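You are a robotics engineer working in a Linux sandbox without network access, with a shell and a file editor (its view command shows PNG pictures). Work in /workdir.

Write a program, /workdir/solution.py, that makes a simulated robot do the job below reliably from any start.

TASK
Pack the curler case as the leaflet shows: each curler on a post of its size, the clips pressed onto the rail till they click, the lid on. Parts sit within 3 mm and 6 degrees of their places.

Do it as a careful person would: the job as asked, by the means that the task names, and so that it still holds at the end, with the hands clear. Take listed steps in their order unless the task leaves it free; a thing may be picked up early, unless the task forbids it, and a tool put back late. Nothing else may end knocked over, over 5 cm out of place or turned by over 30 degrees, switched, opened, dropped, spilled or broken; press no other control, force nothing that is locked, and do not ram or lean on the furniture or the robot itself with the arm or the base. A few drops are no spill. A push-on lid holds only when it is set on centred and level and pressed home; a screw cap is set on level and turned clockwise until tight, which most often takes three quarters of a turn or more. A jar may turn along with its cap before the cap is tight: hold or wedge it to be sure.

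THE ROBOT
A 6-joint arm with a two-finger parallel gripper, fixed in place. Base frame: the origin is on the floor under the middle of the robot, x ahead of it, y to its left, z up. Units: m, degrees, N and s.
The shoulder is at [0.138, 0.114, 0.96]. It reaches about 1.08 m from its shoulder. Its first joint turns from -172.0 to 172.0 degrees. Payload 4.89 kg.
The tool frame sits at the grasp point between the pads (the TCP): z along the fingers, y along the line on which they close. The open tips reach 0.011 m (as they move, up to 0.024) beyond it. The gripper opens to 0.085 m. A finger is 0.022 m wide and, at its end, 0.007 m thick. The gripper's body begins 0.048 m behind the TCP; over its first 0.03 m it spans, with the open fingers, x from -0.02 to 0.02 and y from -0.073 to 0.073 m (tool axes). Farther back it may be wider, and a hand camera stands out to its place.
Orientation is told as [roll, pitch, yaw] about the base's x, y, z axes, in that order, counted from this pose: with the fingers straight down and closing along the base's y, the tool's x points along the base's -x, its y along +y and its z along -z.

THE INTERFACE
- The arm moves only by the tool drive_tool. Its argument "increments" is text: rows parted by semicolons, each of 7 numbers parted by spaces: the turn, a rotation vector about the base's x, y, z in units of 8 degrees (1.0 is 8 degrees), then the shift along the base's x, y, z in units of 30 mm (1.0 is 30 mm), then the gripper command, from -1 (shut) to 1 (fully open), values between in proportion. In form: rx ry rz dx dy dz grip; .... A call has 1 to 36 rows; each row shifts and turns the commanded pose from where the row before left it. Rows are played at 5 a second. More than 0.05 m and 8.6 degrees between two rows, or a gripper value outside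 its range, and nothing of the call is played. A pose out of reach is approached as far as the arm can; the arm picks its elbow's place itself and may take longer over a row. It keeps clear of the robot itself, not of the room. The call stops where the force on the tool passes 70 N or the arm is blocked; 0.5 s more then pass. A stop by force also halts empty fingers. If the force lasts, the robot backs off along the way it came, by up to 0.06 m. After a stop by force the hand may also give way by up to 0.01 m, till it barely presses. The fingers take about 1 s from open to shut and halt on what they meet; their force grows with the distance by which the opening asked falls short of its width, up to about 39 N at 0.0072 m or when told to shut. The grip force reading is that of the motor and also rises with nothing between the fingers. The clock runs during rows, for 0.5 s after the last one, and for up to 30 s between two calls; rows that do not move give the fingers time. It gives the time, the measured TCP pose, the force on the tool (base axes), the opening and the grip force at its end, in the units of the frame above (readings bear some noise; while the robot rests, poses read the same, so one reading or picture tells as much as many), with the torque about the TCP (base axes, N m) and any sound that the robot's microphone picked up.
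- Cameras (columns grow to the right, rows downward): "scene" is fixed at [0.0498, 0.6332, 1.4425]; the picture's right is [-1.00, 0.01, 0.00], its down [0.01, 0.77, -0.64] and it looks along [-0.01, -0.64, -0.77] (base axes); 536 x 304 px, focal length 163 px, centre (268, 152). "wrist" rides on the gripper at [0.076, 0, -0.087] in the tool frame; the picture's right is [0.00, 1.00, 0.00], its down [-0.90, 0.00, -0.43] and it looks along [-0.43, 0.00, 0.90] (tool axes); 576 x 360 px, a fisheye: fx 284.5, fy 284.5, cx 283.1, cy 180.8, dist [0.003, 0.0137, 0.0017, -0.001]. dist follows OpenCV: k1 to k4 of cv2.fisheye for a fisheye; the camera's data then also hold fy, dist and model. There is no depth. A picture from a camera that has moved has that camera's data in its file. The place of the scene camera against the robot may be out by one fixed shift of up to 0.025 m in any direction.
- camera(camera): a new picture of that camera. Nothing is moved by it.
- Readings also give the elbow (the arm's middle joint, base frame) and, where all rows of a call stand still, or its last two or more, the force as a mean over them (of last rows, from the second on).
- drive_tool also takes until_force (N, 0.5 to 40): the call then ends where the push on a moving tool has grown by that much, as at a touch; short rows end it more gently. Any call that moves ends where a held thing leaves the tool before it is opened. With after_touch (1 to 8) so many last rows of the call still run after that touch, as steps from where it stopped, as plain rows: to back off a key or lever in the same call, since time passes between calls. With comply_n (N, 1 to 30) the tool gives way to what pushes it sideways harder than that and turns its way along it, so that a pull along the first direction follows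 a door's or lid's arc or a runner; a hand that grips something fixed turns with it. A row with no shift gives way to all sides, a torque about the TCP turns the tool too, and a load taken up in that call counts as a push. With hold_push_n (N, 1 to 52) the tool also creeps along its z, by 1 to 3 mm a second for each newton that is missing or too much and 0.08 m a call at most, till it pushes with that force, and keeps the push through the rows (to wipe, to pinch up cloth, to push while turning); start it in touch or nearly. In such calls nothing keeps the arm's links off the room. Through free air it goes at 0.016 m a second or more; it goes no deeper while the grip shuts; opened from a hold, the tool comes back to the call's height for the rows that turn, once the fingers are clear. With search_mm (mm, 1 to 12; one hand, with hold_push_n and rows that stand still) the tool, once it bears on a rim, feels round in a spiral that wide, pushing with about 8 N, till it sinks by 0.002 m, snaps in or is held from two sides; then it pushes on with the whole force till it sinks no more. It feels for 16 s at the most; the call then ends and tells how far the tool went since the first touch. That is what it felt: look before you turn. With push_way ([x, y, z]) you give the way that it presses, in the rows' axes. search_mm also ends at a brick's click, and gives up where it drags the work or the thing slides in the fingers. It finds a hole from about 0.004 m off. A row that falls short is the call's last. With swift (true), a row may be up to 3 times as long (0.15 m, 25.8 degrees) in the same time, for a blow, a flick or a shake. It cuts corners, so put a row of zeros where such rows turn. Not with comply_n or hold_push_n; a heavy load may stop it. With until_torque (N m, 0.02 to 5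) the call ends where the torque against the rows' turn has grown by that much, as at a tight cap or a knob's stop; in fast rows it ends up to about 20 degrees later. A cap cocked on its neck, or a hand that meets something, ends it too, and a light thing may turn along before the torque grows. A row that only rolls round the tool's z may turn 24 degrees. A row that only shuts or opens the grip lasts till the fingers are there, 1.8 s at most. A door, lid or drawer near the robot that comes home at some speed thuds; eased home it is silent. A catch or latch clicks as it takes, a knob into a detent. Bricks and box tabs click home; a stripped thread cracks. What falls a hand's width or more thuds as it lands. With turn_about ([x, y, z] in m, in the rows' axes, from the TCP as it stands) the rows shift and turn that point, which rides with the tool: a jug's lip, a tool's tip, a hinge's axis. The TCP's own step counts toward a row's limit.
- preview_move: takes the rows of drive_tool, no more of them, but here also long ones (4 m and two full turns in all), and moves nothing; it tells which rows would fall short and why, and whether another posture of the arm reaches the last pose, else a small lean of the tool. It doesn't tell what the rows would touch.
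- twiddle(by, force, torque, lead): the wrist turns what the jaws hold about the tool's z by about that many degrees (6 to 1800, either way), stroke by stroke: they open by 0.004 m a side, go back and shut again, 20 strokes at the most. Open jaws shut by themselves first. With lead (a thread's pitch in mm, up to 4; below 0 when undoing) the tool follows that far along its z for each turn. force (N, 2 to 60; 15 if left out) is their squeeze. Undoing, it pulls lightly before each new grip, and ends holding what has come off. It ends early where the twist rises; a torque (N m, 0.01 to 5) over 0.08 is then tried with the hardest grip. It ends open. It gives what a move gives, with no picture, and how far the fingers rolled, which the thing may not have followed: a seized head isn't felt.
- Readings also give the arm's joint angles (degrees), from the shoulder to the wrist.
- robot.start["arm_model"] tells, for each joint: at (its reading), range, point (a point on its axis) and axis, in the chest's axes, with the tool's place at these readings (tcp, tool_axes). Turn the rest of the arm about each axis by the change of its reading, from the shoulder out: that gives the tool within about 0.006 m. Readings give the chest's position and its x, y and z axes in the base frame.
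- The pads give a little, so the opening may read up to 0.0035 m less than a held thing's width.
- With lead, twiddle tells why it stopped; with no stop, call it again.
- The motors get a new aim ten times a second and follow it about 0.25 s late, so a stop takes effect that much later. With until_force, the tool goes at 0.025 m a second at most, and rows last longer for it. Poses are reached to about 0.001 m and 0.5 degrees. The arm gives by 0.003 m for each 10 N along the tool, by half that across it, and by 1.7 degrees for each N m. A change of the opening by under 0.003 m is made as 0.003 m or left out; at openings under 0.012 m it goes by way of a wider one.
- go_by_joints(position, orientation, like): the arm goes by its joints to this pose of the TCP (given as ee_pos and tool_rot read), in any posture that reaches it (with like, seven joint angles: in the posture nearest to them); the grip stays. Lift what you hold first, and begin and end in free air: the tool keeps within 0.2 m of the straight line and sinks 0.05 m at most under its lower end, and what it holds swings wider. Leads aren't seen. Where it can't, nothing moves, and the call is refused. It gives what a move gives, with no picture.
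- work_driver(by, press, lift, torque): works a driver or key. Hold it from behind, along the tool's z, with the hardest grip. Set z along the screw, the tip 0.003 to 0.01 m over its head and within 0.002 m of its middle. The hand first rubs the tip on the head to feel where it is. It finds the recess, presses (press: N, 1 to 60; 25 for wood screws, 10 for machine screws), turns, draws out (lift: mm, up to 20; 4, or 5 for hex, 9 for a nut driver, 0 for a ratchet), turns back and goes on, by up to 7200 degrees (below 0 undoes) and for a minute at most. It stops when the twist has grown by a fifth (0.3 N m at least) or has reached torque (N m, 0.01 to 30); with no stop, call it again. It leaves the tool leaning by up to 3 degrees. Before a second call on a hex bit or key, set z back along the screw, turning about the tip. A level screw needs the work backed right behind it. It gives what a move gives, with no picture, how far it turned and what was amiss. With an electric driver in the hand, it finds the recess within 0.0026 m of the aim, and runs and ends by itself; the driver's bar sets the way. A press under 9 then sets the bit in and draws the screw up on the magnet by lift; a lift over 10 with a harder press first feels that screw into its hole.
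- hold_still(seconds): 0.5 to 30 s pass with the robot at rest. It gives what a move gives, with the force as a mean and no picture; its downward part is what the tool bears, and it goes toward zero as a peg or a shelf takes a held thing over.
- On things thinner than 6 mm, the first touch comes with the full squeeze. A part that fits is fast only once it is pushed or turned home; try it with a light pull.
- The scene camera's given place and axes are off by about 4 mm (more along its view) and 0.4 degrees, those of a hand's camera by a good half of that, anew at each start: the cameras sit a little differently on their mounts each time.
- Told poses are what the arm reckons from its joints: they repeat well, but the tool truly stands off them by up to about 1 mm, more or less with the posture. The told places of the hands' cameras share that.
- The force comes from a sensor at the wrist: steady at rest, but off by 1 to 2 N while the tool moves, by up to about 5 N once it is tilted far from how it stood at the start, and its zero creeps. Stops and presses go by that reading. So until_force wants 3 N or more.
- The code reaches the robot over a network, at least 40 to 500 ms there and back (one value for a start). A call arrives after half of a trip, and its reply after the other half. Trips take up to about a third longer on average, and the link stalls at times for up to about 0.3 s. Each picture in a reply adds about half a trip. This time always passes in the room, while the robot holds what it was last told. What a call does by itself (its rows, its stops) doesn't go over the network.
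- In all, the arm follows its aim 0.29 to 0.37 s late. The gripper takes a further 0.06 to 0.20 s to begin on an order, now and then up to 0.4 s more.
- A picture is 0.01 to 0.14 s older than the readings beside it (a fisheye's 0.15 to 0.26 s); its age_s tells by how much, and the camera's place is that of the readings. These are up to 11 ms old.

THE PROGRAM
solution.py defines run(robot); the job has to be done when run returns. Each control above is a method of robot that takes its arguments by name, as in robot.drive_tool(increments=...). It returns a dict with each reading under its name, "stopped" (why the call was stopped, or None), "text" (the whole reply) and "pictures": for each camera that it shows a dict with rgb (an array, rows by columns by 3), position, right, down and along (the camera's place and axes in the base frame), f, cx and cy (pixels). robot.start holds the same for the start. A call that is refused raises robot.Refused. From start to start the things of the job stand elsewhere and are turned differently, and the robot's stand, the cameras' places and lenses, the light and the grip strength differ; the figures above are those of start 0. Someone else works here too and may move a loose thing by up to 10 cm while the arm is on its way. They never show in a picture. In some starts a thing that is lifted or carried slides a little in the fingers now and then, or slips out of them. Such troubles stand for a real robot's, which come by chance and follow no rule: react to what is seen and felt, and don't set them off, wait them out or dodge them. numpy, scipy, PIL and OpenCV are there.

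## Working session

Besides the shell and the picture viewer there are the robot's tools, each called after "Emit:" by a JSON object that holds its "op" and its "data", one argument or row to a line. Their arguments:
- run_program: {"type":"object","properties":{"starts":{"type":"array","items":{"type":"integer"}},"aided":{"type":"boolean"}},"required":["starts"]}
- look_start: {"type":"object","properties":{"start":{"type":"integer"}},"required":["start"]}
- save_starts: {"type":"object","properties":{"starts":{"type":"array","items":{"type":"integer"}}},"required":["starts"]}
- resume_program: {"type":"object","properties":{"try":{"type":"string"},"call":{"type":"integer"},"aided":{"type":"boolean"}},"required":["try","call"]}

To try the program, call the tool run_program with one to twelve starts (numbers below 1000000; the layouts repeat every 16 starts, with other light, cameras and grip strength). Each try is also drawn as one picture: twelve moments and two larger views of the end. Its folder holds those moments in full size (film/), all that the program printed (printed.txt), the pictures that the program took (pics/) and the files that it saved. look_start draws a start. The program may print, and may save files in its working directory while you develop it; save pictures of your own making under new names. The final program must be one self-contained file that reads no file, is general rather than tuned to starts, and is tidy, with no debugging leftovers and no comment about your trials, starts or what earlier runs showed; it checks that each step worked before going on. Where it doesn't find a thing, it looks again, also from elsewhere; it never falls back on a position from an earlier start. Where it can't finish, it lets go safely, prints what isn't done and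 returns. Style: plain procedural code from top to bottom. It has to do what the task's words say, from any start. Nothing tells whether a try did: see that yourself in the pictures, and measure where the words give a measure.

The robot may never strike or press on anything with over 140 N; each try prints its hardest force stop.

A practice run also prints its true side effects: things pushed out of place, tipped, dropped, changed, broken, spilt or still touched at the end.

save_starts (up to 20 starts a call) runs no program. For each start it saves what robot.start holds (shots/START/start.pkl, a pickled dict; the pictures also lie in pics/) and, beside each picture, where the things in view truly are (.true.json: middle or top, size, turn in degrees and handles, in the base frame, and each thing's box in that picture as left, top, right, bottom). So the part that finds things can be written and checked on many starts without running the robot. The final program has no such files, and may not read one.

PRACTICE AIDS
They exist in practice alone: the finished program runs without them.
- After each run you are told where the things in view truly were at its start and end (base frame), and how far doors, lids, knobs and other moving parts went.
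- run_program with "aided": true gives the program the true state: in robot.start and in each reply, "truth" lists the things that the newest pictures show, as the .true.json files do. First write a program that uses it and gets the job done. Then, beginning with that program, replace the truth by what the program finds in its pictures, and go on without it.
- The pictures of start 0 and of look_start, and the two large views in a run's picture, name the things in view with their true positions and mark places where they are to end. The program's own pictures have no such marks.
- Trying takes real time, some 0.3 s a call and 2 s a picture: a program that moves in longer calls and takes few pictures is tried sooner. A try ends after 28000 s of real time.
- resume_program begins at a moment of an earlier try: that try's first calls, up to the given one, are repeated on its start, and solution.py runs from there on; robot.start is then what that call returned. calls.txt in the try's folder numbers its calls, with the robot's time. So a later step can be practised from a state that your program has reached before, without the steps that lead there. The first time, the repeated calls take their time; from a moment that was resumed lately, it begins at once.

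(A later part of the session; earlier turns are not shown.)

View /workdir/v/a.png

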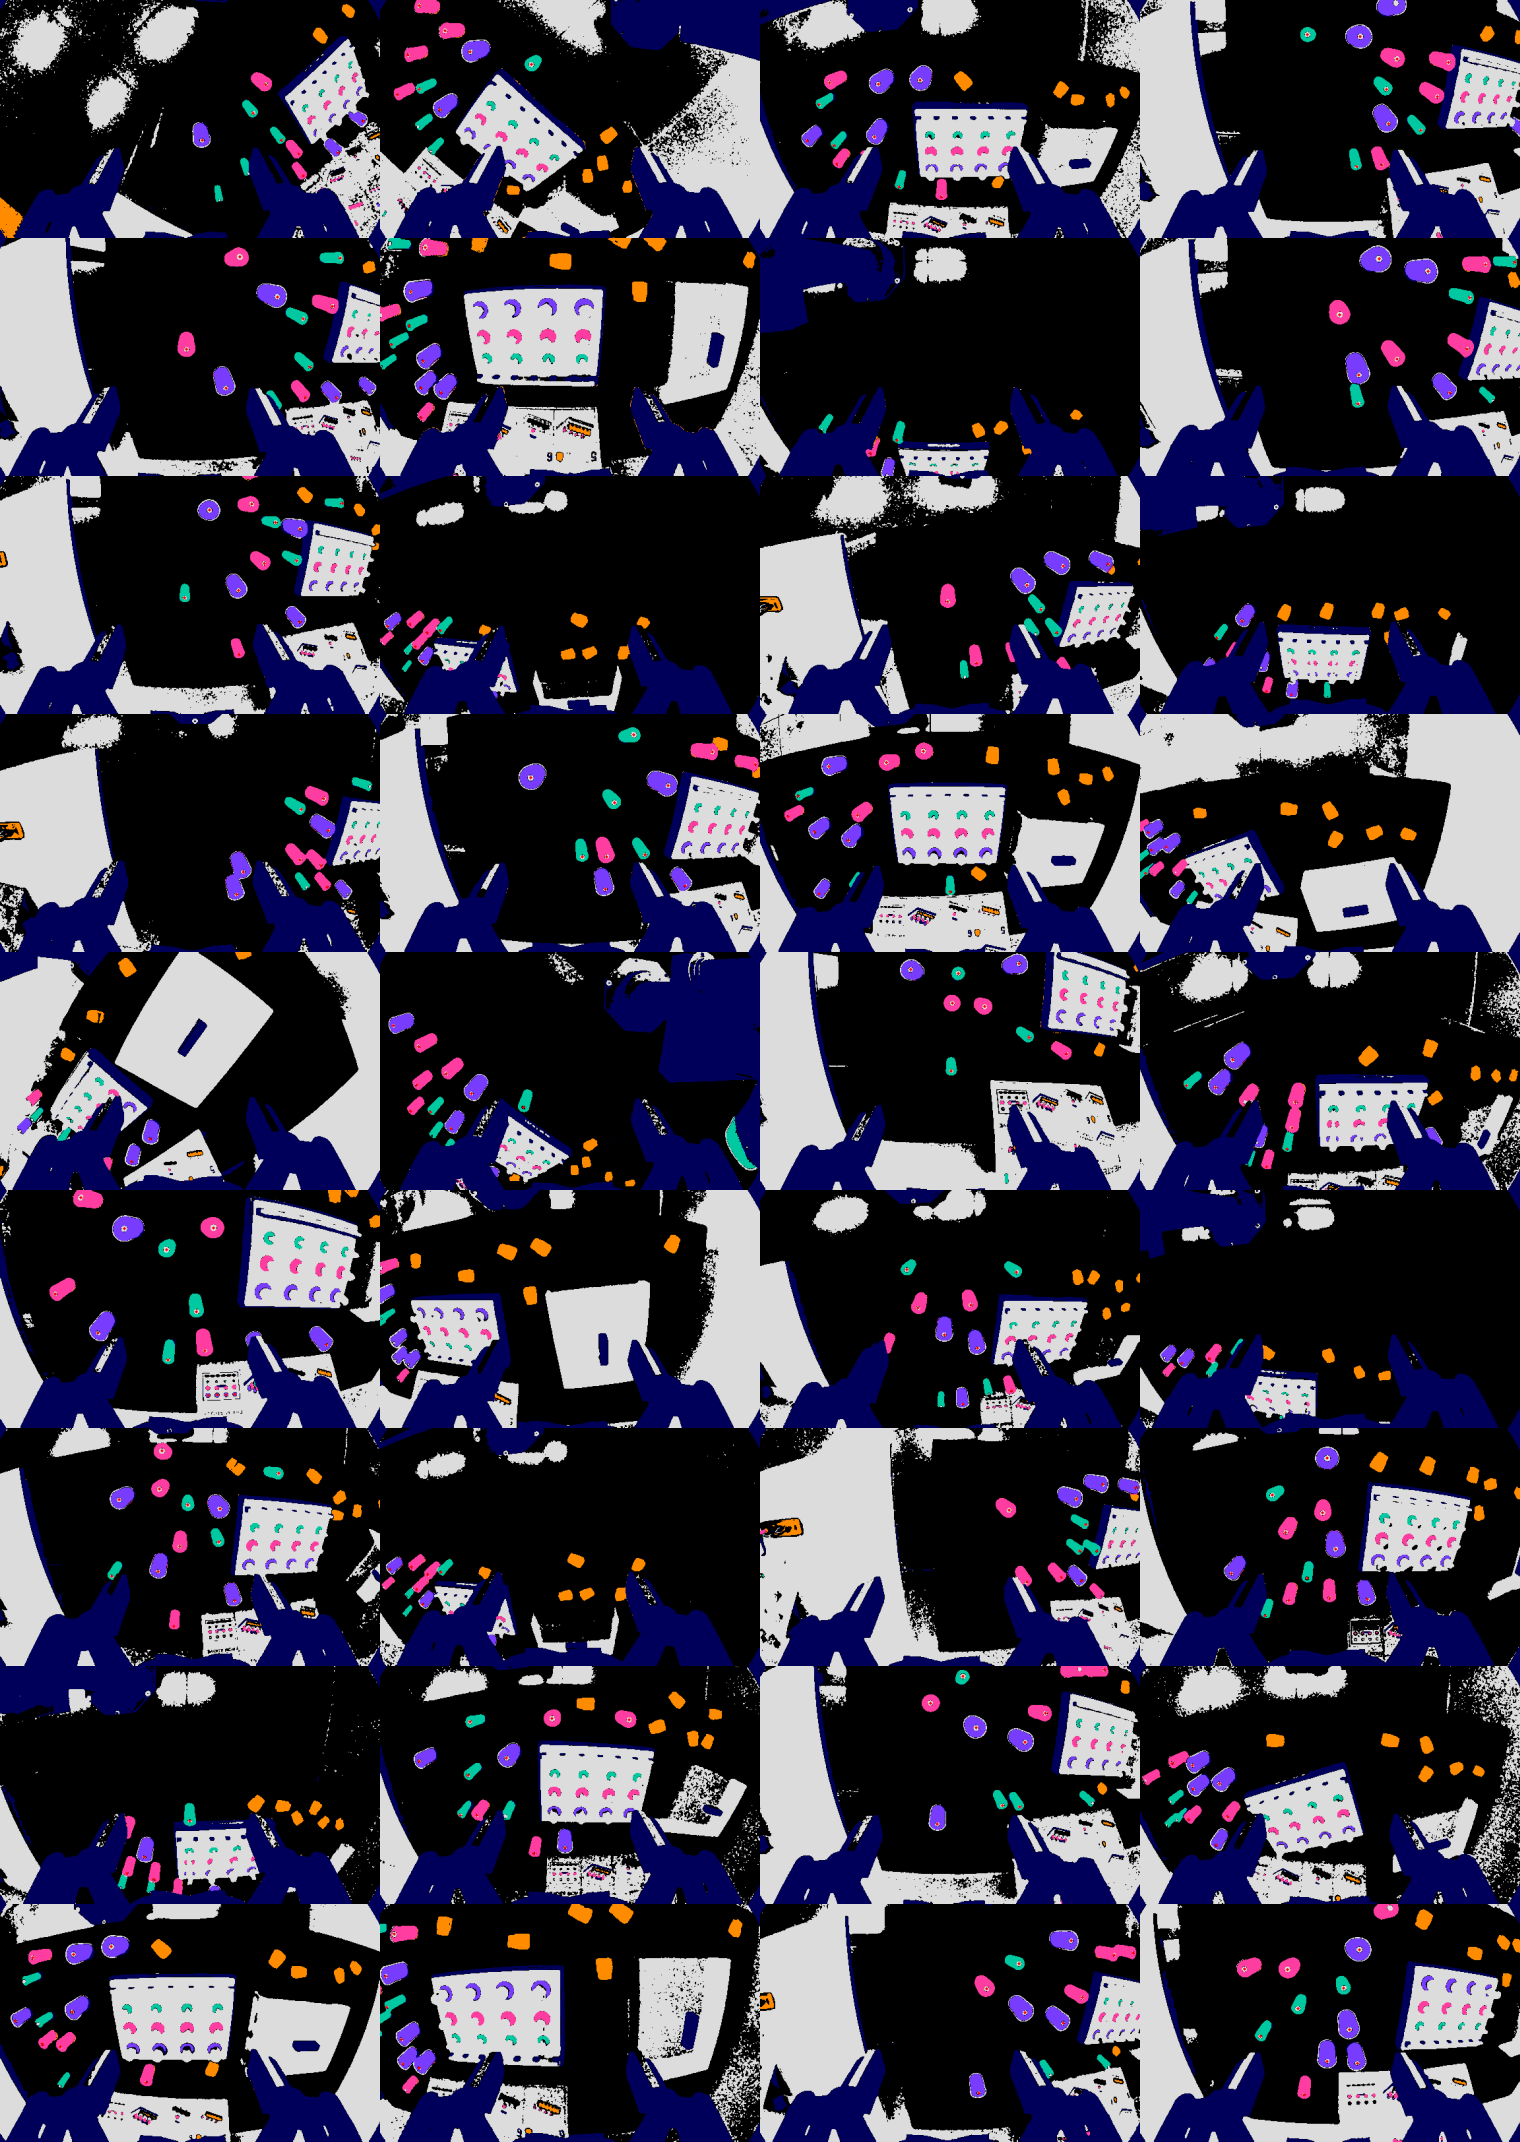

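```bash
cd /workdir && ls && ls src runs shots | head -80 && cat src/00_head.py src/10_pictures.py src/20_case.py
```

```text
cal3.npy
e1.py
e2.py
e3.py
e4.py
lib0.py
lib1.py
mont.py
pics
runs
shots
solution.py
src
start0
t1.py
t2.py
t3.py
t4.py
t5.py
t6.py
t7.py
tile.py
v
vis0.py
runs:
002_start1
003_start3
004_start3
005_start3
006_start3
007_start3

shots:
0
1
10
11
12
13
14
15
16
17
18
19
2
20
21
22
23
24
25
26
27
28
29
3
30
31
34
37
4
46
5
53
6
7
8
9

src:
00_head.py
10_pictures.py
20_case.py
"""Pack the heated curler set: twelve curlers, six clips, the lid.

Lengths are in metres and angles in degrees. A pose is a position and a rotation matrix in
the base frame. Everything that is known about the cell is measured at run time and kept in
the record `job`; the constants below describe only the product and the hand.
"""
from types import SimpleNamespace as Record

import cv2
import numpy as np
from scipy import ndimage
from scipy.optimize import least_squares
from scipy.spatial.transform import Rotation

UP = np.array([0.0, 0.0, 1.0])

# The case, in its own frame: x along the rail, y from the rail to the large posts, z from the table.
CASE_HALF = (0.136, 0.106)
DECK_HALF = (0.1275, 0.0975)
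LEDGE_Z, DECK_Z, RAIL_Z, POST_Z = 0.034, 0.042, 0.060, 0.082
POST_X = (-0.096, -0.032, 0.032, 0.096)
POST_Y = {"large": 0.066, "medium": 0.012, "small": -0.034}
POST_RADIUS = {"large": 0.011, "medium": 0.0085, "small": 0.006}
RAIL_Y = -0.078
SLOT_X = (-0.10, -0.06, -0.02, 0.02, 0.06, 0.10)

# The loose parts. Their frames lie at their middles, with z up when they sit in the case.
SIZES = ("large", "medium", "small")
CURLER_RADIUS = {"large": 0.0205, "medium": 0.017, "small": 0.0135}
CURLER_HEIGHT = 0.060
DOT_RADIUS = 0.005
CLIP_SIZE = np.array([0.026, 0.017, 0.037])
LID_HALF = (0.132, 0.102)
LID_HEIGHT = 0.080
HANDLE_SIZE = np.array([0.070, 0.018, 0.022])

# Hue range (degrees) and least saturation of each kind of part, in a balanced picture.
COLOURS = {"large": (245, 295, 0.27), "medium": (322, 364, 0.22), "small": (145, 200, 0.25), "clip": (6, 36, 0.5)}
TABLE_TINT = np.array([1.07, 1.0, 0.82])

# The hand, in the tool frame.
FULL_OPENING = 0.085
FINGERS_DOWN = np.diag([-1.0, 1.0, -1.0])
CAMERA_PLACE = np.array([0.076, 0.0, -0.087])
CAMERA_AIM = np.array([-0.429, 0.0, 0.903])


# ---------------------------------------------------------------- geometry

def turn(axis, degrees):
    return Rotation.from_euler(axis, degrees, degrees=True).as_matrix()


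def heading(degrees):
    return np.array([np.cos(np.radians(degrees)), np.sin(np.radians(degrees)), 0.0])


def bearing(vector):
    return np.degrees(np.arctan2(vector[1], vector[0]))


def wrap(degrees, period=360.0):
    return (degrees + period / 2) % period - period / 2


def apart(a, b):
    """Horizontal distance between two points."""
    return float(np.hypot(a[0] - b[0], a[1] - b[1]))


def at_height(point, z):
    return np.array([point[0], point[1], z])


def angle_between(a, b):
    return np.degrees(Rotation.from_matrix(a @ b.T).magnitude())


def hand(yaw, lean=0.0):
    """Tool rotation; the camera lies towards yaw + 180 and a positive lean raises it."""
    return turn("z", yaw) @ turn("y", lean) @ FINGERS_DOWN


def box_corners(half, middle=(0.0, 0.0, 0.0)):
    signs = np.array([[x, y, z] for x in (-1, 1) for y in (-1, 1) for z in (-1, 1)])
    return signs * np.array(half) + np.array(middle)


def in_case(case, x, y, z):
    """Base-frame place of a point given in the case's frame."""
    return case.pos + case.rot @ np.array([x, y, z])


# ---------------------------------------------------------------- pictures

def balanced(rgb):
    """Scale the channels so that the table top has its usual tint and a brightness of one."""
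    image = cv2.GaussianBlur(rgb.astype(np.float32), (0, 0), 0.6) + 1
    pixels = image[::3, ::3].reshape(-1, 3)
    redness, yellowness = np.log(pixels[:, 0] / pixels[:, 1]), np.log(pixels[:, 1] / pixels[:, 2])
    woody = (pixels[:, 1] > 70) & (redness > -0.12) & (redness < 0.33) & (yellowness < 0.65)
    if woody.sum() < 100:
        return image / 180
    woody &= np.abs(yellowness - np.percentile(yellowness[woody], 85) + 0.02) < 0.07
    return image * (TABLE_TINT / np.median(pixels[woody], axis=0)).astype(np.float32)


def make_view(picture, opening=None):
    """A picture with its camera's data and a mask for each colour that matters."""
    image = balanced(picture["rgb"])
    hue, saturation, value = cv2.split(cv2.cvtColor(image, cv2.COLOR_RGB2HSV))
    chroma = saturation * value
    masks = {kind: ((hue - low) % 360 < high - low) & (saturation > least) & (chroma > 0.05)
             for kind, (low, high, least) in COLOURS.items()}
    masks["deck"] = (saturation < 0.2) & (value > 0.42) & (image[..., 2] > 0.92 * image[..., 1])
    masks["dark"] = (value < 0.33) & (chroma < 0.09)
    left, _, right = np.linalg.svd(np.array([picture["right"], picture["down"], picture["along"]]).T)
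    return Record(image=image, masks=masks, told_pos=np.array(picture["position"]), told_axes=left @ right,
                  pos=np.array(picture["position"]), axes=left @ right, lens=picture.get("dist"), opening=opening,
                  focus=np.array([picture["f"], picture.get("fy", picture["f"])]),
                  middle=np.array([picture["cx"], picture["cy"]]))


def apply_mount(view, mount):
    """Correct a view's told pose by a shift and a turn in the camera's own axes."""
    view.pos = view.told_pos + view.told_axes @ mount[:3]
    view.axes = view.told_axes @ Rotation.from_rotvec(mount[3:6]).as_matrix()
    return view


def lens_stretch(view, angle):
    return 1 + sum(k * angle ** (2 * i + 2) for i, k in enumerate(view.lens))


def project(view, points):
    """Pixels of base-frame points."""
    local = (np.asarray(points) - view.pos) @ view.axes
    off_axis = np.hypot(local[..., 0], local[..., 1]) + 1e-12
    angle = np.minimum(np.arctan2(off_axis, local[..., 2]), 1.5)
    radius = np.tan(angle) if view.lens is None else angle * lens_stretch(view, angle)
    return view.middle + view.focus * local[..., :2] * (radius / off_axis)[..., None]


def rays(view, pixels):
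    """Unit base-frame directions of pixels."""
    flat = (np.asarray(pixels, float) - view.middle) / view.focus
    radius = np.hypot(flat[..., 0], flat[..., 1])[..., None] + 1e-12
    angle = np.arctan(radius)
    if view.lens is not None:
        for _ in range(6):
            angle = radius / lens_stretch(view, angle)
    return np.concatenate([flat / radius * np.sin(angle), np.cos(angle)], axis=-1) @ view.axes.T


def on_level(view, pixels, z):
    """Where the rays of pixels meet the height z."""
    way = rays(view, pixels)
    return view.pos + way * ((z - view.pos[2]) / np.minimum(way[..., 2], -1e-3))[..., None]


def sample(view, layer, points):
    """Values of an image layer at base-frame points; zero outside the picture."""
    pixels = project(view, points)
    return ndimage.map_coordinates(layer.astype(np.float32), [pixels[..., 1], pixels[..., 0]], order=1)


def level_grid(centre, z, half, step):
    """Points on a level square, indexed by x and y."""
    ticks = np.arange(-round(half / step), round(half / step) + 1) * step
    x, y = np.meshgrid(centre[0] + ticks, centre[1] + ticks, indexing="ij")
    return np.stack([x, y, np.full_like(x, z)], axis=-1)


def pixels_across(view, length, point):
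    return length * view.focus[0] / np.linalg.norm(point - view.pos)


def find_dots(view):
    """The white dots that are ringed by a curler's colour, as (size, pixel, radius in pixels)."""
    white = view.image.min(axis=2)
    dots = []
    for size in SIZES:
        mask = view.masks[size]
        holes, _ = ndimage.label(ndimage.binary_fill_holes(mask) & ~mask)
        for label, box in enumerate(ndimage.find_objects(holes), 1):
            hole = holes[box] == label
            radius = np.sqrt(hole.sum() / np.pi)
            row, column = np.add(ndimage.center_of_mass(hole), (box[0].start, box[1].start))
            reach = int(1.3 * radius + 2.5)
            top, left = int(round(row)) - reach, int(round(column)) - reach
            if min(top, left) < 0 or radius < 1.2 or hole.mean() < 0.55:
                continue
            patch = white[top:top + 2 * reach + 1, left:left + 2 * reach + 1]
            rows, columns = np.indices(patch.shape) + np.array([top, left])[:, None, None]
            near = np.hypot(rows - row, columns - column) < 1.2 * radius + 2
            low, high = np.percentile(patch[near], 25), patch[near].max()
            if high < 0.55 or high - low < 0.15:
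                continue
            weight = np.clip((patch - low) / (high - low) - 0.35, 0, 0.4) * near
            pixel = np.array([(weight * columns).sum(), (weight * rows).sum()]) / weight.sum()
            dots.append((size, pixel, np.sqrt(weight.sum() / 0.4 / np.pi)))
    return dots


# ---------------------------------------------------------------- finding the case

def guess_case(view, table, centre):
    """Rough pose of the case: the best match of coloured rings, light deck and dark rim."""
    step, pad = 0.004, 45
    grid = level_grid(centre, table + DECK_Z, 0.55, step)
    layers = {name: cv2.GaussianBlur(sample(view, view.masks[name], grid), (0, 0), 1.2)
              for name in SIZES + ("deck", "dark")}
    for size in SIZES:
        layers[size] = np.minimum(cv2.GaussianBlur(layers[size], (0, 0), 1.6) * 3, 1) * 2
    marks = [(size, x, POST_Y[size]) for size in SIZES for x in POST_X]
    marks += [("deck", x, y) for x in (-0.118, -0.064, 0, 0.064, 0.118) for y in (-0.056, -0.012, 0.036, 0.088)]
    marks += [("dark", x, side * 0.102) for x in np.linspace(-0.12, 0.12, 5) for side in (-1, 1)]
    marks += [("dark", side * 0.132, y) for y in np.linspace(-0.08, 0.08, 4) for side in (-1, 1)]
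    span = len(grid) - 2 * pad
    best = (-1, None, None)
    for yaw in range(0, 360, 3):
        rot, score = turn("z", yaw), 0
        for name, x, y in marks:
            i, j = np.round(rot[:2, :2] @ (x, y) / step).astype(int) + pad
            score = score + layers[name][i:i + span, j:j + span]
        if score.max() > best[0]:
            i, j = np.unravel_index(score.argmax(), score.shape)
            best = (score.max(), at_height(grid[i + pad, j + pad], table), rot)
    return Record(pos=best[1], rot=best[2])


def deck_edge_offsets(view, case, reach):
    """Points round the deck's outline, their outward normals, and how far out the edge is seen."""
    sides = [((x, side * DECK_HALF[1]), (0, side)) for x in np.arange(-0.118, 0.119, 0.004) for side in (-1, 1)]
    sides += [((side * DECK_HALF[0], y), (side, 0)) for y in np.arange(-0.088, 0.089, 0.004) for side in (-1, 1)]
    places = np.array([[*place, 0] for place, _ in sides]) @ case.rot.T + case.pos
    normals = np.array([[*normal, 0] for _, normal in sides]) @ case.rot.T
    from_outside = ((view.pos - places) * normals).sum(axis=1) > 0
    places[:, 2] += np.where(from_outside, LEDGE_Z, DECK_Z)
    step, gap = 0.0002, 14
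    steps = np.arange(-round(reach / step) - gap, round(reach / step) + gap + 1) * step
    lines = places[:, None] + normals[:, None] * steps[None, :, None]
    light = sample(view, view.image.mean(axis=2), lines)
    deck = sample(view, view.masks["deck"], lines)
    drop = -ndimage.gaussian_filter1d(light, 3, axis=1, order=1)[:, gap:-gap]
    outer, inner = light[:, 2 * gap:], light[:, :-2 * gap]
    drop *= (deck[:, :-2 * gap] > 0.5) & (outer < 0.55 * inner) & (outer > 0)
    seen = drop.max(axis=1) > 0
    peak = np.maximum(drop[seen] - 0.7 * drop[seen].max(axis=1, keepdims=True), 0)
    return places[seen], normals[seen], peak @ steps[gap:-gap] / peak.sum(axis=1)


def fit_case(view, guess):
    """Fit the deck's outline near a guessed pose; None unless the edges and colours bear it out."""
    case = Record(pos=guess.pos, rot=guess.rot)
    for reach in (0.012, 0.006, 0.003, 0.003):
        places, normals, offsets = deck_edge_offsets(view, case, reach)
        if len(offsets) < 40:
            return None
        levers = np.cross(places - case.pos, normals)[:, 2]
        model = np.column_stack([normals[:, :2], levers, np.ones(len(levers))])
        fit = least_squares(lambda v: np.append(model @ v - offsets, v[3]), np.zeros(4), loss="cauchy",
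                            f_scale=reach / 6, x_scale=0.001)
        case.pos = case.pos + (fit.x[0], fit.x[1], 0)
        case.rot = turn("z", np.degrees(fit.x[2])) @ case.rot
    agree = np.abs(fit.fun[:-1]) < 0.001
    if np.abs(normals[agree] @ case.rot[:, :2]).sum(axis=0).min() < 15:
        return None
    rings = [sample(view, view.masks[size], np.array([in_case(case, x, POST_Y[size], DECK_Z)
                                                      + heading(a) * (POST_RADIUS[size] + 0.003)
                                                      for a in range(0, 360, 30)])).mean()
             for size in ("large", "small") for x in POST_X]
    return case if np.sum(np.array(rings) > 0.2) >= 3 else None
```

```bash
cd /workdir && cat lib0.py lib1.py && cat t1.py && cat tile.py && cat t7.py
```

```text
import numpy as np, cv2, pickle, time
from scipy.spatial.transform import Rotation as Rot
R0=np.diag([-1.,1.,-1.])
CAM=np.array([0.076,0,-0.087])
S={}
def rot_of(r): return Rot.from_euler('xyz',r['tool_rot'],degrees=True).as_matrix()@R0
def rpy(a,b,c): return Rot.from_euler('xyz',[a,b,c],degrees=True).as_matrix()@R0
def init(robot):
    S['robot']=robot; S['r']=robot.start; S['grip']=1.0; S['pics']=[]
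def pose(): return np.array(S['r']['ee_pos']),rot_of(S['r'])
def rows_to(p0,Ra,p1,Rb,grip,step=0.045,ang=8.0):
    rv=Rot.from_matrix(Rb@Ra.T).as_rotvec(degrees=True); d=np.array(p1)-p0
    n=max(1,int(np.ceil(np.linalg.norm(d)/step)),int(np.ceil(np.linalg.norm(rv)/ang)))
    return [list(rv/n/8)+list(d/n/0.03)+[grip]]*n
def txt(rows): return '; '.join(' '.join('%.5f'%v for v in r) for r in rows)
def play(rows,**k):
    for i in range(0,len(rows),36):
        t=time.time()
        S['r']=S['robot'].drive_tool(increments=txt(rows[i:i+36]),**k)
        if S['r']['stopped']: print('STOP',S['r']['stopped']); break
    return S['r']
def move(p,R=None,grip=None,step=0.045,ang=8.0,settle=1,**k):
    p0,Ra=pose()
    if grip is not None: S['grip']=grip
    if R is None: R=Ra
    return play(rows_to(p0,Ra,p,R,S['grip'],step,ang)+[[0]*6+[S['grip']]]*settle,**k)
def snap(tag):
    r=S['robot'].camera(camera='wrist'); p=dict(r['pictures']['wrist']); p['tag']=tag
    p['ee_pos']=S['r']['ee_pos']; p['tool_rot']=S['r']['tool_rot']; p['truth']=r.get('truth')
    S['pics'].append(p); cv2.imwrite('x_%s.png'%tag,p['rgb'][:,:,::-1]); return p
def view(target,dist,R):
    along=R@np.array([-0.43,0,0.903]); c=np.array(target)-along*dist
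    return c-R@CAM
def dump(): pickle.dump(S['pics'],open('pics.pkl','wb'))
def ssnap(tag):
    r=S['robot'].camera(camera='scene'); p=dict(r['pictures']['scene']); p['tag']=tag
    p['ee_pos']=S['r']['ee_pos']; p['tool_rot']=S['r']['tool_rot']; S['pics'].append(p); cv2.imwrite('x_%s.png'%tag,p['rgb'][:,:,::-1])
def G(w): return w/0.0425-1
def grip(w):
    S['grip']=G(w); r=play([[0]*6+[S['grip']]]*2); return r
def brief(tag):
    r=S['r']; print(tag,r['ee_pos'],r['tool_rot'],'F',r['ft_force'],'T',r['torque'],'gap',r['finger_gap'],r['finger_force'],[l for l in r['text'].split('\n') if 'sound' in l or 'click' in l or 'heard' in l])
def tru(name,near):
    T=[t for t in S['robot'].camera(camera='wrist')['truth'] if t['name'].endswith(name)]
    T.sort(key=lambda t:np.linalg.norm(np.array(t['centre'][:2])-near[:2])); print('   truth',T[:1]); return T[0]
from vis0 import *
import json
P=pickle.load(open('runs/004_start3/pics.pkl','rb'))
T=json.load(open('shots/3/pics/000_scene.true.json'))['things']
C=np.array([t['centre'][:2]+[0.8] for t in T if t['name'].endswith('curler')])
obs=[]
for i,p in enumerate(P):
    if p["tag"][:3] in ("lid","fin"): continue
    for j,X in enumerate(C):
        uv=proj(p,X); d=np.linalg.norm(X-p['position'])
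        if np.dot(X-p['position'],p['along'])/d<0.55: continue
        c=dotfit(p,uv,0.005*284/d+1)
        if c is not None and np.linalg.norm(c-uv)<8: obs.append((i,j,c))
def res(x):
    X=C+np.c_[x[6:6+24].reshape(-1,2),np.full(12,x[30])]
    return np.r_[np.concatenate([proj(P[i],X[j],x[:6])-c for i,j,c in obs]),x[6:30]*100]
s=least_squares(res,np.zeros(31),loss='cauchy',f_scale=.4,x_scale=1e-3)
print(len(obs),s.x[:3]*1000,np.degrees(s.x[3:6]),s.x[30]*1000); print(np.round(s.x[6:30].reshape(-1,2)*1000,1))
r=res(s.x)[:-24].reshape(-1,2)
for i in range(len(P)):
    e=np.array([e for (k,j,c),e in zip(obs,r) if k==i])
    if len(e): print(P[i]["tag"],len(e),np.round(np.median(e,0),2),np.round(np.median(np.abs(e),0),2),P[i]["age_s"],P[i]["position"])
np.save('cal3.npy',s.x[:6])
import sys,cv2,numpy as np
# tile.py out cols scale [crop x0,y0,x1,y1|-] files...
out,cols,sc,crop=sys.argv[1],int(sys.argv[2]),float(sys.argv[3]),sys.argv[4]
ims=[]
for f in sys.argv[5:]:
    im=cv2.imread(f)
    if crop!='-':
        x0,y0,x1,y1=map(int,crop.split(',')); im=im[y0:y1,x0:x1]
    im=cv2.resize(im,None,fx=sc,fy=sc,interpolation=cv2.INTER_CUBIC)
    cv2.putText(im,f.split('/')[-1][:-4],(4,14),0,0.5,(0,255,255),1)
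    ims.append(im)
h=max(i.shape[0] for i in ims); w=max(i.shape[1] for i in ims)
ims=[np.pad(i,((0,h-i.shape[0]),(0,w-i.shape[1]),(0,0))) for i in ims]
while len(ims)%cols: ims.append(np.zeros_like(ims[0]))
cv2.imwrite(out,np.vstack([np.hstack(ims[i:i+cols]) for i in range(0,len(ims),cols)]))
exec(open('t5.py').read().split("if __name__")[0])
cal=np.load('cal3.npy')
for run in ('004','005','007'):
  for p in pickle.load(open(f'runs/{run}_start3/pics.pkl','rb')):
    if 'dist' not in p or p['tag'][:4] not in ('case','abov','sett','afte'): continue
    v=apply_mount(make_view(p),cal); t=time.time(); g=guess_case(v,.7402,np.array([.55,.45,0])); t1=time.time(); c=fit_case(v,g)
    print(run,p['tag'],g.pos[:2]*1000,round(bearing(g.rot[:,0])),None if c is None else (c.pos[:2]*1000,round(float(bearing(c.rot[:,0])),2)),'%.2f %.2f'%(t1-t,time.time()-t1))
```

View /workdir/start0/pics/000_scene.png

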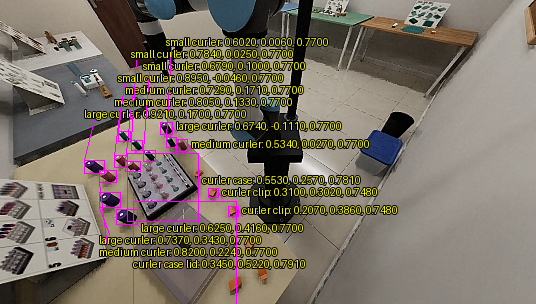

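```bash
cd /workdir && cat e4.py && cat t5.py && cat vis0.py && python3 -c "
import pickle,json
s=pickle.load(open('shots/0/start.pkl','rb'))
print({k:(v if k not in ('pictures','text') else '...') for k,v in s.items()})
print(json.dumps(json.load(open('shots/0/pics/000_scene.true.json')))[:3000])
"
```

```text
def uv(a): return np.array([np.cos(np.radians(a)),np.sin(np.radians(a)),0])
def run(robot):
    init(robot); S['grip']=G(0.035)
    off=np.array([0.0013,0.0002,0])
    t=tru('clip',np.array([0.449,0.702])); c=np.array(t['centre'])+off; c[2]=0
    R=rpy(0,0,t['yaw']+180)
    move(c+[0,0,0.86],R); move(c+[0,0,0.74+0.0238+0.020],settle=2); grip(0); brief('clip held'); snap('held')
    move(c+[0,0,0.92])
    t=tru('curler case',c); k=np.array(t['centre'])+off; k[2]=0; a=t['yaw']
    q=k+uv(a)*-0.02+uv(a+90)*-0.0785
    R=rpy(0,0,a+180); move(q+[0,0,0.92],R); zs=0.782+0.0238+0.020
    move(q+[0,0,zs+0.024],settle=3); brief('above'); snap('above')
    for dz in np.arange(0.020,-0.012,-0.002):
        p0,_=pose()
        r=play([[0,0,0,0,0,(-0.004 if dz>0.0199 else -0.002)/0.03,S['grip']]]+[[0]*6+[S['grip']]]*2); brief('dz %.3f'%dz)
        if abs(r['ft_force'][2])>30: break
    print(r['text']); snap('pressed')
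    grip(0.025); p,_=pose(); move(p+[0,0,0.08],settle=2); snap('after'); tru('clip',q); tru('curler case',q)
    move([0.55,0.6,0.98],rpy(0,0,50),grip=1)
    t=tru('lid',c); L=np.array(t['centre']); L[2]=0; L+=off
    for k,(yaw,pit,d) in enumerate([(50,-20,.3),(9,-30,.25),(99,-30,.25),(9,-50,.22)]):
        R=rpy(0,pit,yaw); move(view(L+[0,0,0.83],d,R),R,settle=3); snap('lid%d'%k); brief('view')
    R=rpy(0,-45,9); z=0.82+0.002+0.024*0.707+0.011*0.707
    P=L+[0,0,z]-uv(9)*0.012
    move(P+[0,0,0.05],R,grip=G(0.05)); move(P,step=0.004,until_force=4); brief('at handle'); snap('handle'); grip(0); brief('handle'); snap('handle2')
    move(P+[0,0,0.03],step=0.01,settle=3); brief('lifted'); tru('lid',c); snap('lifted'); ssnap('lifted_s')
    move(P+[0,0,0.03]+[0,-0.03,0],step=0.01,settle=3); brief('lifted'); tru('lid',c)
    dump()
import pickle,json,os,time,glob
for f in sorted(glob.glob('src/[012]*.py')): exec(open(f).read())
np.set_printoptions(linewidth=200,precision=2,suppress=True)
PAL={'large':(120,60,255),'medium':(255,60,160),'small':(0,200,160),'clip':(255,140,0),'deck':(220,220,220),'dark':(0,0,90)}
def show(v):
    o=np.zeros(v.image.shape,np.uint8)
    for k,c in PAL.items(): o[v.masks[k]]=c
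    return o
if __name__=='__main__':
  ims=[]
  for s in sorted(map(int,os.listdir('shots'))):
    d=pickle.load(open(f'shots/{s}/start.pkl','rb'))
    v=make_view(d['pictures']['wrist']); T=json.load(open(f'shots/{s}/pics/000_wrist.true.json'))['things']
    case=[t for t in T if t['name']=='curler case'][0]
    t=time.time(); g=guess_case(v,0.74,np.array(case['centre'])+(0.05,-0.1,0)); c=fit_case(v,g)
    dots=find_dots(v); e=[]
    o=show(v)
    for size,px,r in dots:
        X=on_level(v,px,0.8); dd=min(apart(X,t['centre']) for t in T if t['name']==size+' curler'); e.append((round(dd*1000),round(r/pixels_across(v,0.005,X),2)))
        cv2.circle(o,tuple(np.round(px).astype(int)),2,(255,0,0),-1)
    print(s,'guess',(g.pos[:2]-case['centre'][:2])*1000,round(wrap(bearing(g.rot[:,0])-case['yaw'])),'fit',None if c is None else ((c.pos[:2]-case['centre'][:2])*1000,round(float(wrap(bearing(c.rot[:,0])-case['yaw'])),1)),[(a,float(b)) for a,b in e])
    ims.append(cv2.resize(o,None,fx=.66,fy=.66,interpolation=cv2.INTER_AREA))
  cv2.imwrite('v/a.png',np.vstack([np.hstack(ims[i:i+4]) for i in range(0,36,4)])[:,:,::-1])
import numpy as np, cv2, pickle
from scipy.spatial.transform import Rotation as Rot
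from scipy.optimize import least_squares
def campose(p,cal=np.zeros(6)):
    A=np.array([p['right'],p['down'],p['along']]).T
    U,_,V=np.linalg.svd(A); A=U@V
    return np.array(p['position'])+A@cal[:3], A@Rot.from_rotvec(cal[3:]).as_matrix()
def proj(p,X,cal=np.zeros(6)):
    c,A=campose(p,cal); v=(np.asarray(X,float)-c)@A
    if 'dist' not in p: return np.stack([p['cx']+p['f']*v[...,0]/v[...,2],p['cy']+p['f']*v[...,1]/v[...,2]],-1)
    r=np.hypot(v[...,0],v[...,1])+1e-12; t=np.arctan2(r,v[...,2]); k=p['dist']; t2=t*t
    td=t*(1+t2*(k[0]+t2*(k[1]+t2*(k[2]+t2*k[3]))))
    return np.stack([p['cx']+p['f']*td*v[...,0]/r,p['cy']+p['fy']*td*v[...,1]/r],-1)
def rays(p,uv,cal=np.zeros(6)):
    c,A=campose(p,cal); uv=np.asarray(uv,float)
    x=(uv[...,0]-p['cx'])/p['f']; y=(uv[...,1]-p['cy'])/p.get('fy',p['f'])
    if 'dist' not in p: v=np.stack([x,y,np.ones_like(x)],-1)
    else:
        td=np.hypot(x,y)+1e-12; t=td.copy(); k=p['dist']
        for _ in range(6):
            t2=t*t; t=td/(1+t2*(k[0]+t2*(k[1]+t2*(k[2]+t2*k[3]))))
        v=np.stack([np.sin(t)*x/td,np.sin(t)*y/td,np.cos(t)],-1)
    return c,v@A.T
def onplane(p,uv,z,cal=np.zeros(6)):
    c,d=rays(p,uv,cal); return c+d*((z-c[2])/d[...,2])[...,None]
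def ortho(p,o,ex,ey,w,h,res,cal=np.zeros(6)):
    xs=(np.arange(int(w/res))+.5)*res-w/2; ys=(np.arange(int(h/res))+.5)*res-h/2
    X=np.array(o)+xs[None,:,None]*np.array(ex)+ys[:,None,None]*np.array(ey)
    uv=proj(p,X,cal).astype(np.float32)
    return cv2.remap(p['rgb'],uv[...,0],uv[...,1],cv2.INTER_CUBIC)
def grid(im,w,h,res,step=0.01):
    im=im.copy(); ov=im.copy()
    for i in range(-40,41):
        x=int(round((i*step+w/2)/res-.5)); y=int(round((i*step+h/2)/res-.5))
        col=(255,255,0) if i%5==0 else (0,255,255)
        cv2.line(ov,(x,0),(x,im.shape[0]),col,1); cv2.line(ov,(0,y),(im.shape[1],y),col,1)
    im=cv2.addWeighted(im,.7,ov,.3,0)
    for i in range(-40,41,2):
        x=int(round((i*step+w/2)/res)); y=int(round((i*step+h/2)/res))
        cv2.putText(im,'%d'%round(i*step*1000),(x-8,10),0,.35,(255,0,0),1); cv2.putText(im,'%d'%round(i*step*1000),(0,y+3),0,.35,(255,0,0),1)
    return im
def dotfit(p,uv,rad):
    im=p['rgb'].astype(float).min(2); x,y=np.round(uv).astype(int); r=int(rad*1.7+1)
    if x-r<0 or y-r<0 or x+r>=im.shape[1] or y+r>=im.shape[0]: return None
    yy,xx=np.mgrid[y-r:y+r+1,x-r:x+r+1]; P=im[y-r:y+r+1,x-r:x+r+1]; c=np.array(uv,float)
    for _ in range(5):
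        m=np.hypot(xx-c[0],yy-c[1])<rad*1.5
        lo,hi=np.percentile(P[m],25),P[m].max()
        if hi-lo<40: return None
        w=np.clip((P-lo)/(hi-lo)-.3,0,.4)*m; c=np.array([(w*xx).sum(),(w*yy).sum()])/w.sum()
    return c
{'stopped': None, 'text': '...', 'time_s': 0.0, 'ee_pos': [0.5124, -0.1479, 1.0921], 'tool_rot': [0.0, 0.1, 0.1], 'ft_force': [0.0, 0.0, 0.0], 'torque': [0.0, 0.0, 0.0], 'finger_gap': 0.0852, 'finger_force': 0.1, 'joint angles': [-34.5, -4.3, 0.0, 101.6, 97.2, 90.0, -34.6], 'elbow': [0.0381, 0.024, 1.3839], 'chest position': [0.0001, -0.0001, 0.96], 'chest axes': [[1.0, 0.0, 0.0], [0.0, 1.0, 0.0], [0.0, 0.0, 1.0]], 'pictures': '...', 'arm_model': {'at': [-34.46, -4.3, 0.0, 101.56, 97.15, 90.02, -34.56], 'range': [[-170.0, 170.0], [-95.0, 112.0], [0.0, 0.0], [2.0, 164.0], [-66.0, 273.0], [-170.0, 170.0], [-175.0, 175.0]], 'point': [[0.06, 0.0, 0.0], [0.1381, 0.1138, 0.0], [0.1381, 0.1138, 0.0], [0.0377, 0.0238, 0.4238], [0.3583, -0.1962, 0.3742], [0.4302, -0.0915, 0.3742], [0.5124, -0.148, 0.274]], 'axis': [[0.0, 0.0, 1.0], [0.5659, 0.8245, 0.0], [0.0, 0.0, 0.0], [0.5659, 0.8245, 0.0], [-0.5659, -0.8245, 0.0], [-0.8245, 0.5659, 0.0019], [-0.0018, 0.0007, -1.0]], 'slides': [False, False, False, False, False, False, False], 'tcp': [0.5122, -0.1479, 0.132], 'tool_axes': [[-1.0, -0.0017, 0.0018], [-0.0017, 1.0, 0.0007], [-0.0018, 0.0007, -1.0]]}}
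{"time_s": 0.0, "things": [{"name": "curler case", "centre": [0.553, 0.257, 0.781], "size": [0.272, 0.212, 0.082], "yaw": -46.0, "tilt": 0, "foot_top_z": [0.74, 0.822], "box": [127, 153, 198, 221]}, {"name": "large curler", "centre": [0.674, -0.111, 0.77], "size": [0.041, 0.041, 0.06], "yaw": 102.0, "tilt": 0, "foot_top_z": [0.74, 0.8], "box": [160, 122, 172, 134]}, {"name": "large curler", "centre": [0.625, 0.416, 0.77], "size": [0.041, 0.041, 0.06], "yaw": 153.0, "tilt": 0, "foot_top_z": [0.74, 0.8], "box": [116, 209, 137, 224]}, {"name": "large curler", "centre": [0.921, 0.17, 0.77], "size": [0.041, 0.041, 0.06], "yaw": 102.0, "tilt": 0, "foot_top_z": [0.74, 0.8], "box": [84, 160, 104, 173]}, {"name": "large curler", "centre": [0.737, 0.343, 0.77], "size": [0.041, 0.041, 0.06], "yaw": -113.0, "tilt": 0, "foot_top_z": [0.74, 0.8], "box": [99, 192, 120, 207]}, {"name": "medium curler", "centre": [0.534, 0.027, 0.77], "size": [0.034, 0.034, 0.06], "yaw": 127.0, "tilt": 0, "foot_top_z": [0.74, 0.8], "box": [176, 139, 187, 151]}, {"name": "medium curler", "centre": [0.805, 0.133, 0.77], "size": [0.034, 0.034, 0.06], "yaw": 136.0, "tilt": 0, "foot_top_z": [0.74, 0.8], "box": [114, 155, 127, 167]}, {"name": "medium curler", "centre": [0.729, 0.171, 0.77], "size": [0.034, 0.034, 0.06], "yaw": -163.0, "tilt": 0, "foot_top_z": [0.74, 0.8], "box": [125, 161, 140, 171]}, {"name": "medium curler", "centre": [0.82, 0.224, 0.77], "size": [0.034, 0.034, 0.06], "yaw": 35.0, "tilt": 0, "foot_top_z": [0.74, 0.8], "box": [99, 170, 116, 182]}, {"name": "small curler", "centre": [0.895, -0.046, 0.77], "size": [0.027, 0.027, 0.06], "yaw": 146.0, "tilt": 0, "foot_top_z": [0.74, 0.8], "box": [118, 131, 130, 141]}, {"name": "small curler", "centre": [0.679, 0.1, 0.77], "size": [0.027, 0.027, 0.06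], "yaw": 63.0, "tilt": 0, "foot_top_z": [0.74, 0.8], "box": [143, 150, 155, 161]}, {"name": "small curler", "centre": [0.784, 0.025, 0.77], "size": [0.027, 0.027, 0.06], "yaw": 81.0, "tilt": 0, "foot_top_z": [0.74, 0.8], "box": [131, 140, 142, 150]}, {"name": "small curler", "centre": [0.602, 0.006, 0.77], "size": [0.027, 0.027, 0.06], "yaw": 71.0, "tilt": 0, "foot_top_z": [0.74, 0.8], "box": [166, 137, 176, 147]}, {"name": "curler case lid", "centre": [0.345, 0.522, 0.791], "size": [0.264, 0.204, 0.102], "yaw": 147.0, "tilt": 0, "foot_top_z": [0.74, 0.842], "box": [133, 201, 236, 304]}, {"name": "curler clip", "centre": [0.31, 0.302, 0.748], "size": [0.026, 0.017, 0.037], "yaw": -19.0, "tilt": 91, "foot_top_z": [0.739, 0.757], "box": [208, 188, 218, 197]}, {"name": "curler clip", "centre": [0.207, 0.386, 0.748], "size": [0.026, 0.017, 0.037], "yaw": -61.0, "tilt": 91, "foot_top_z": [0.739, 0.757], "box": [228, 206, 238, 216]}]}
```

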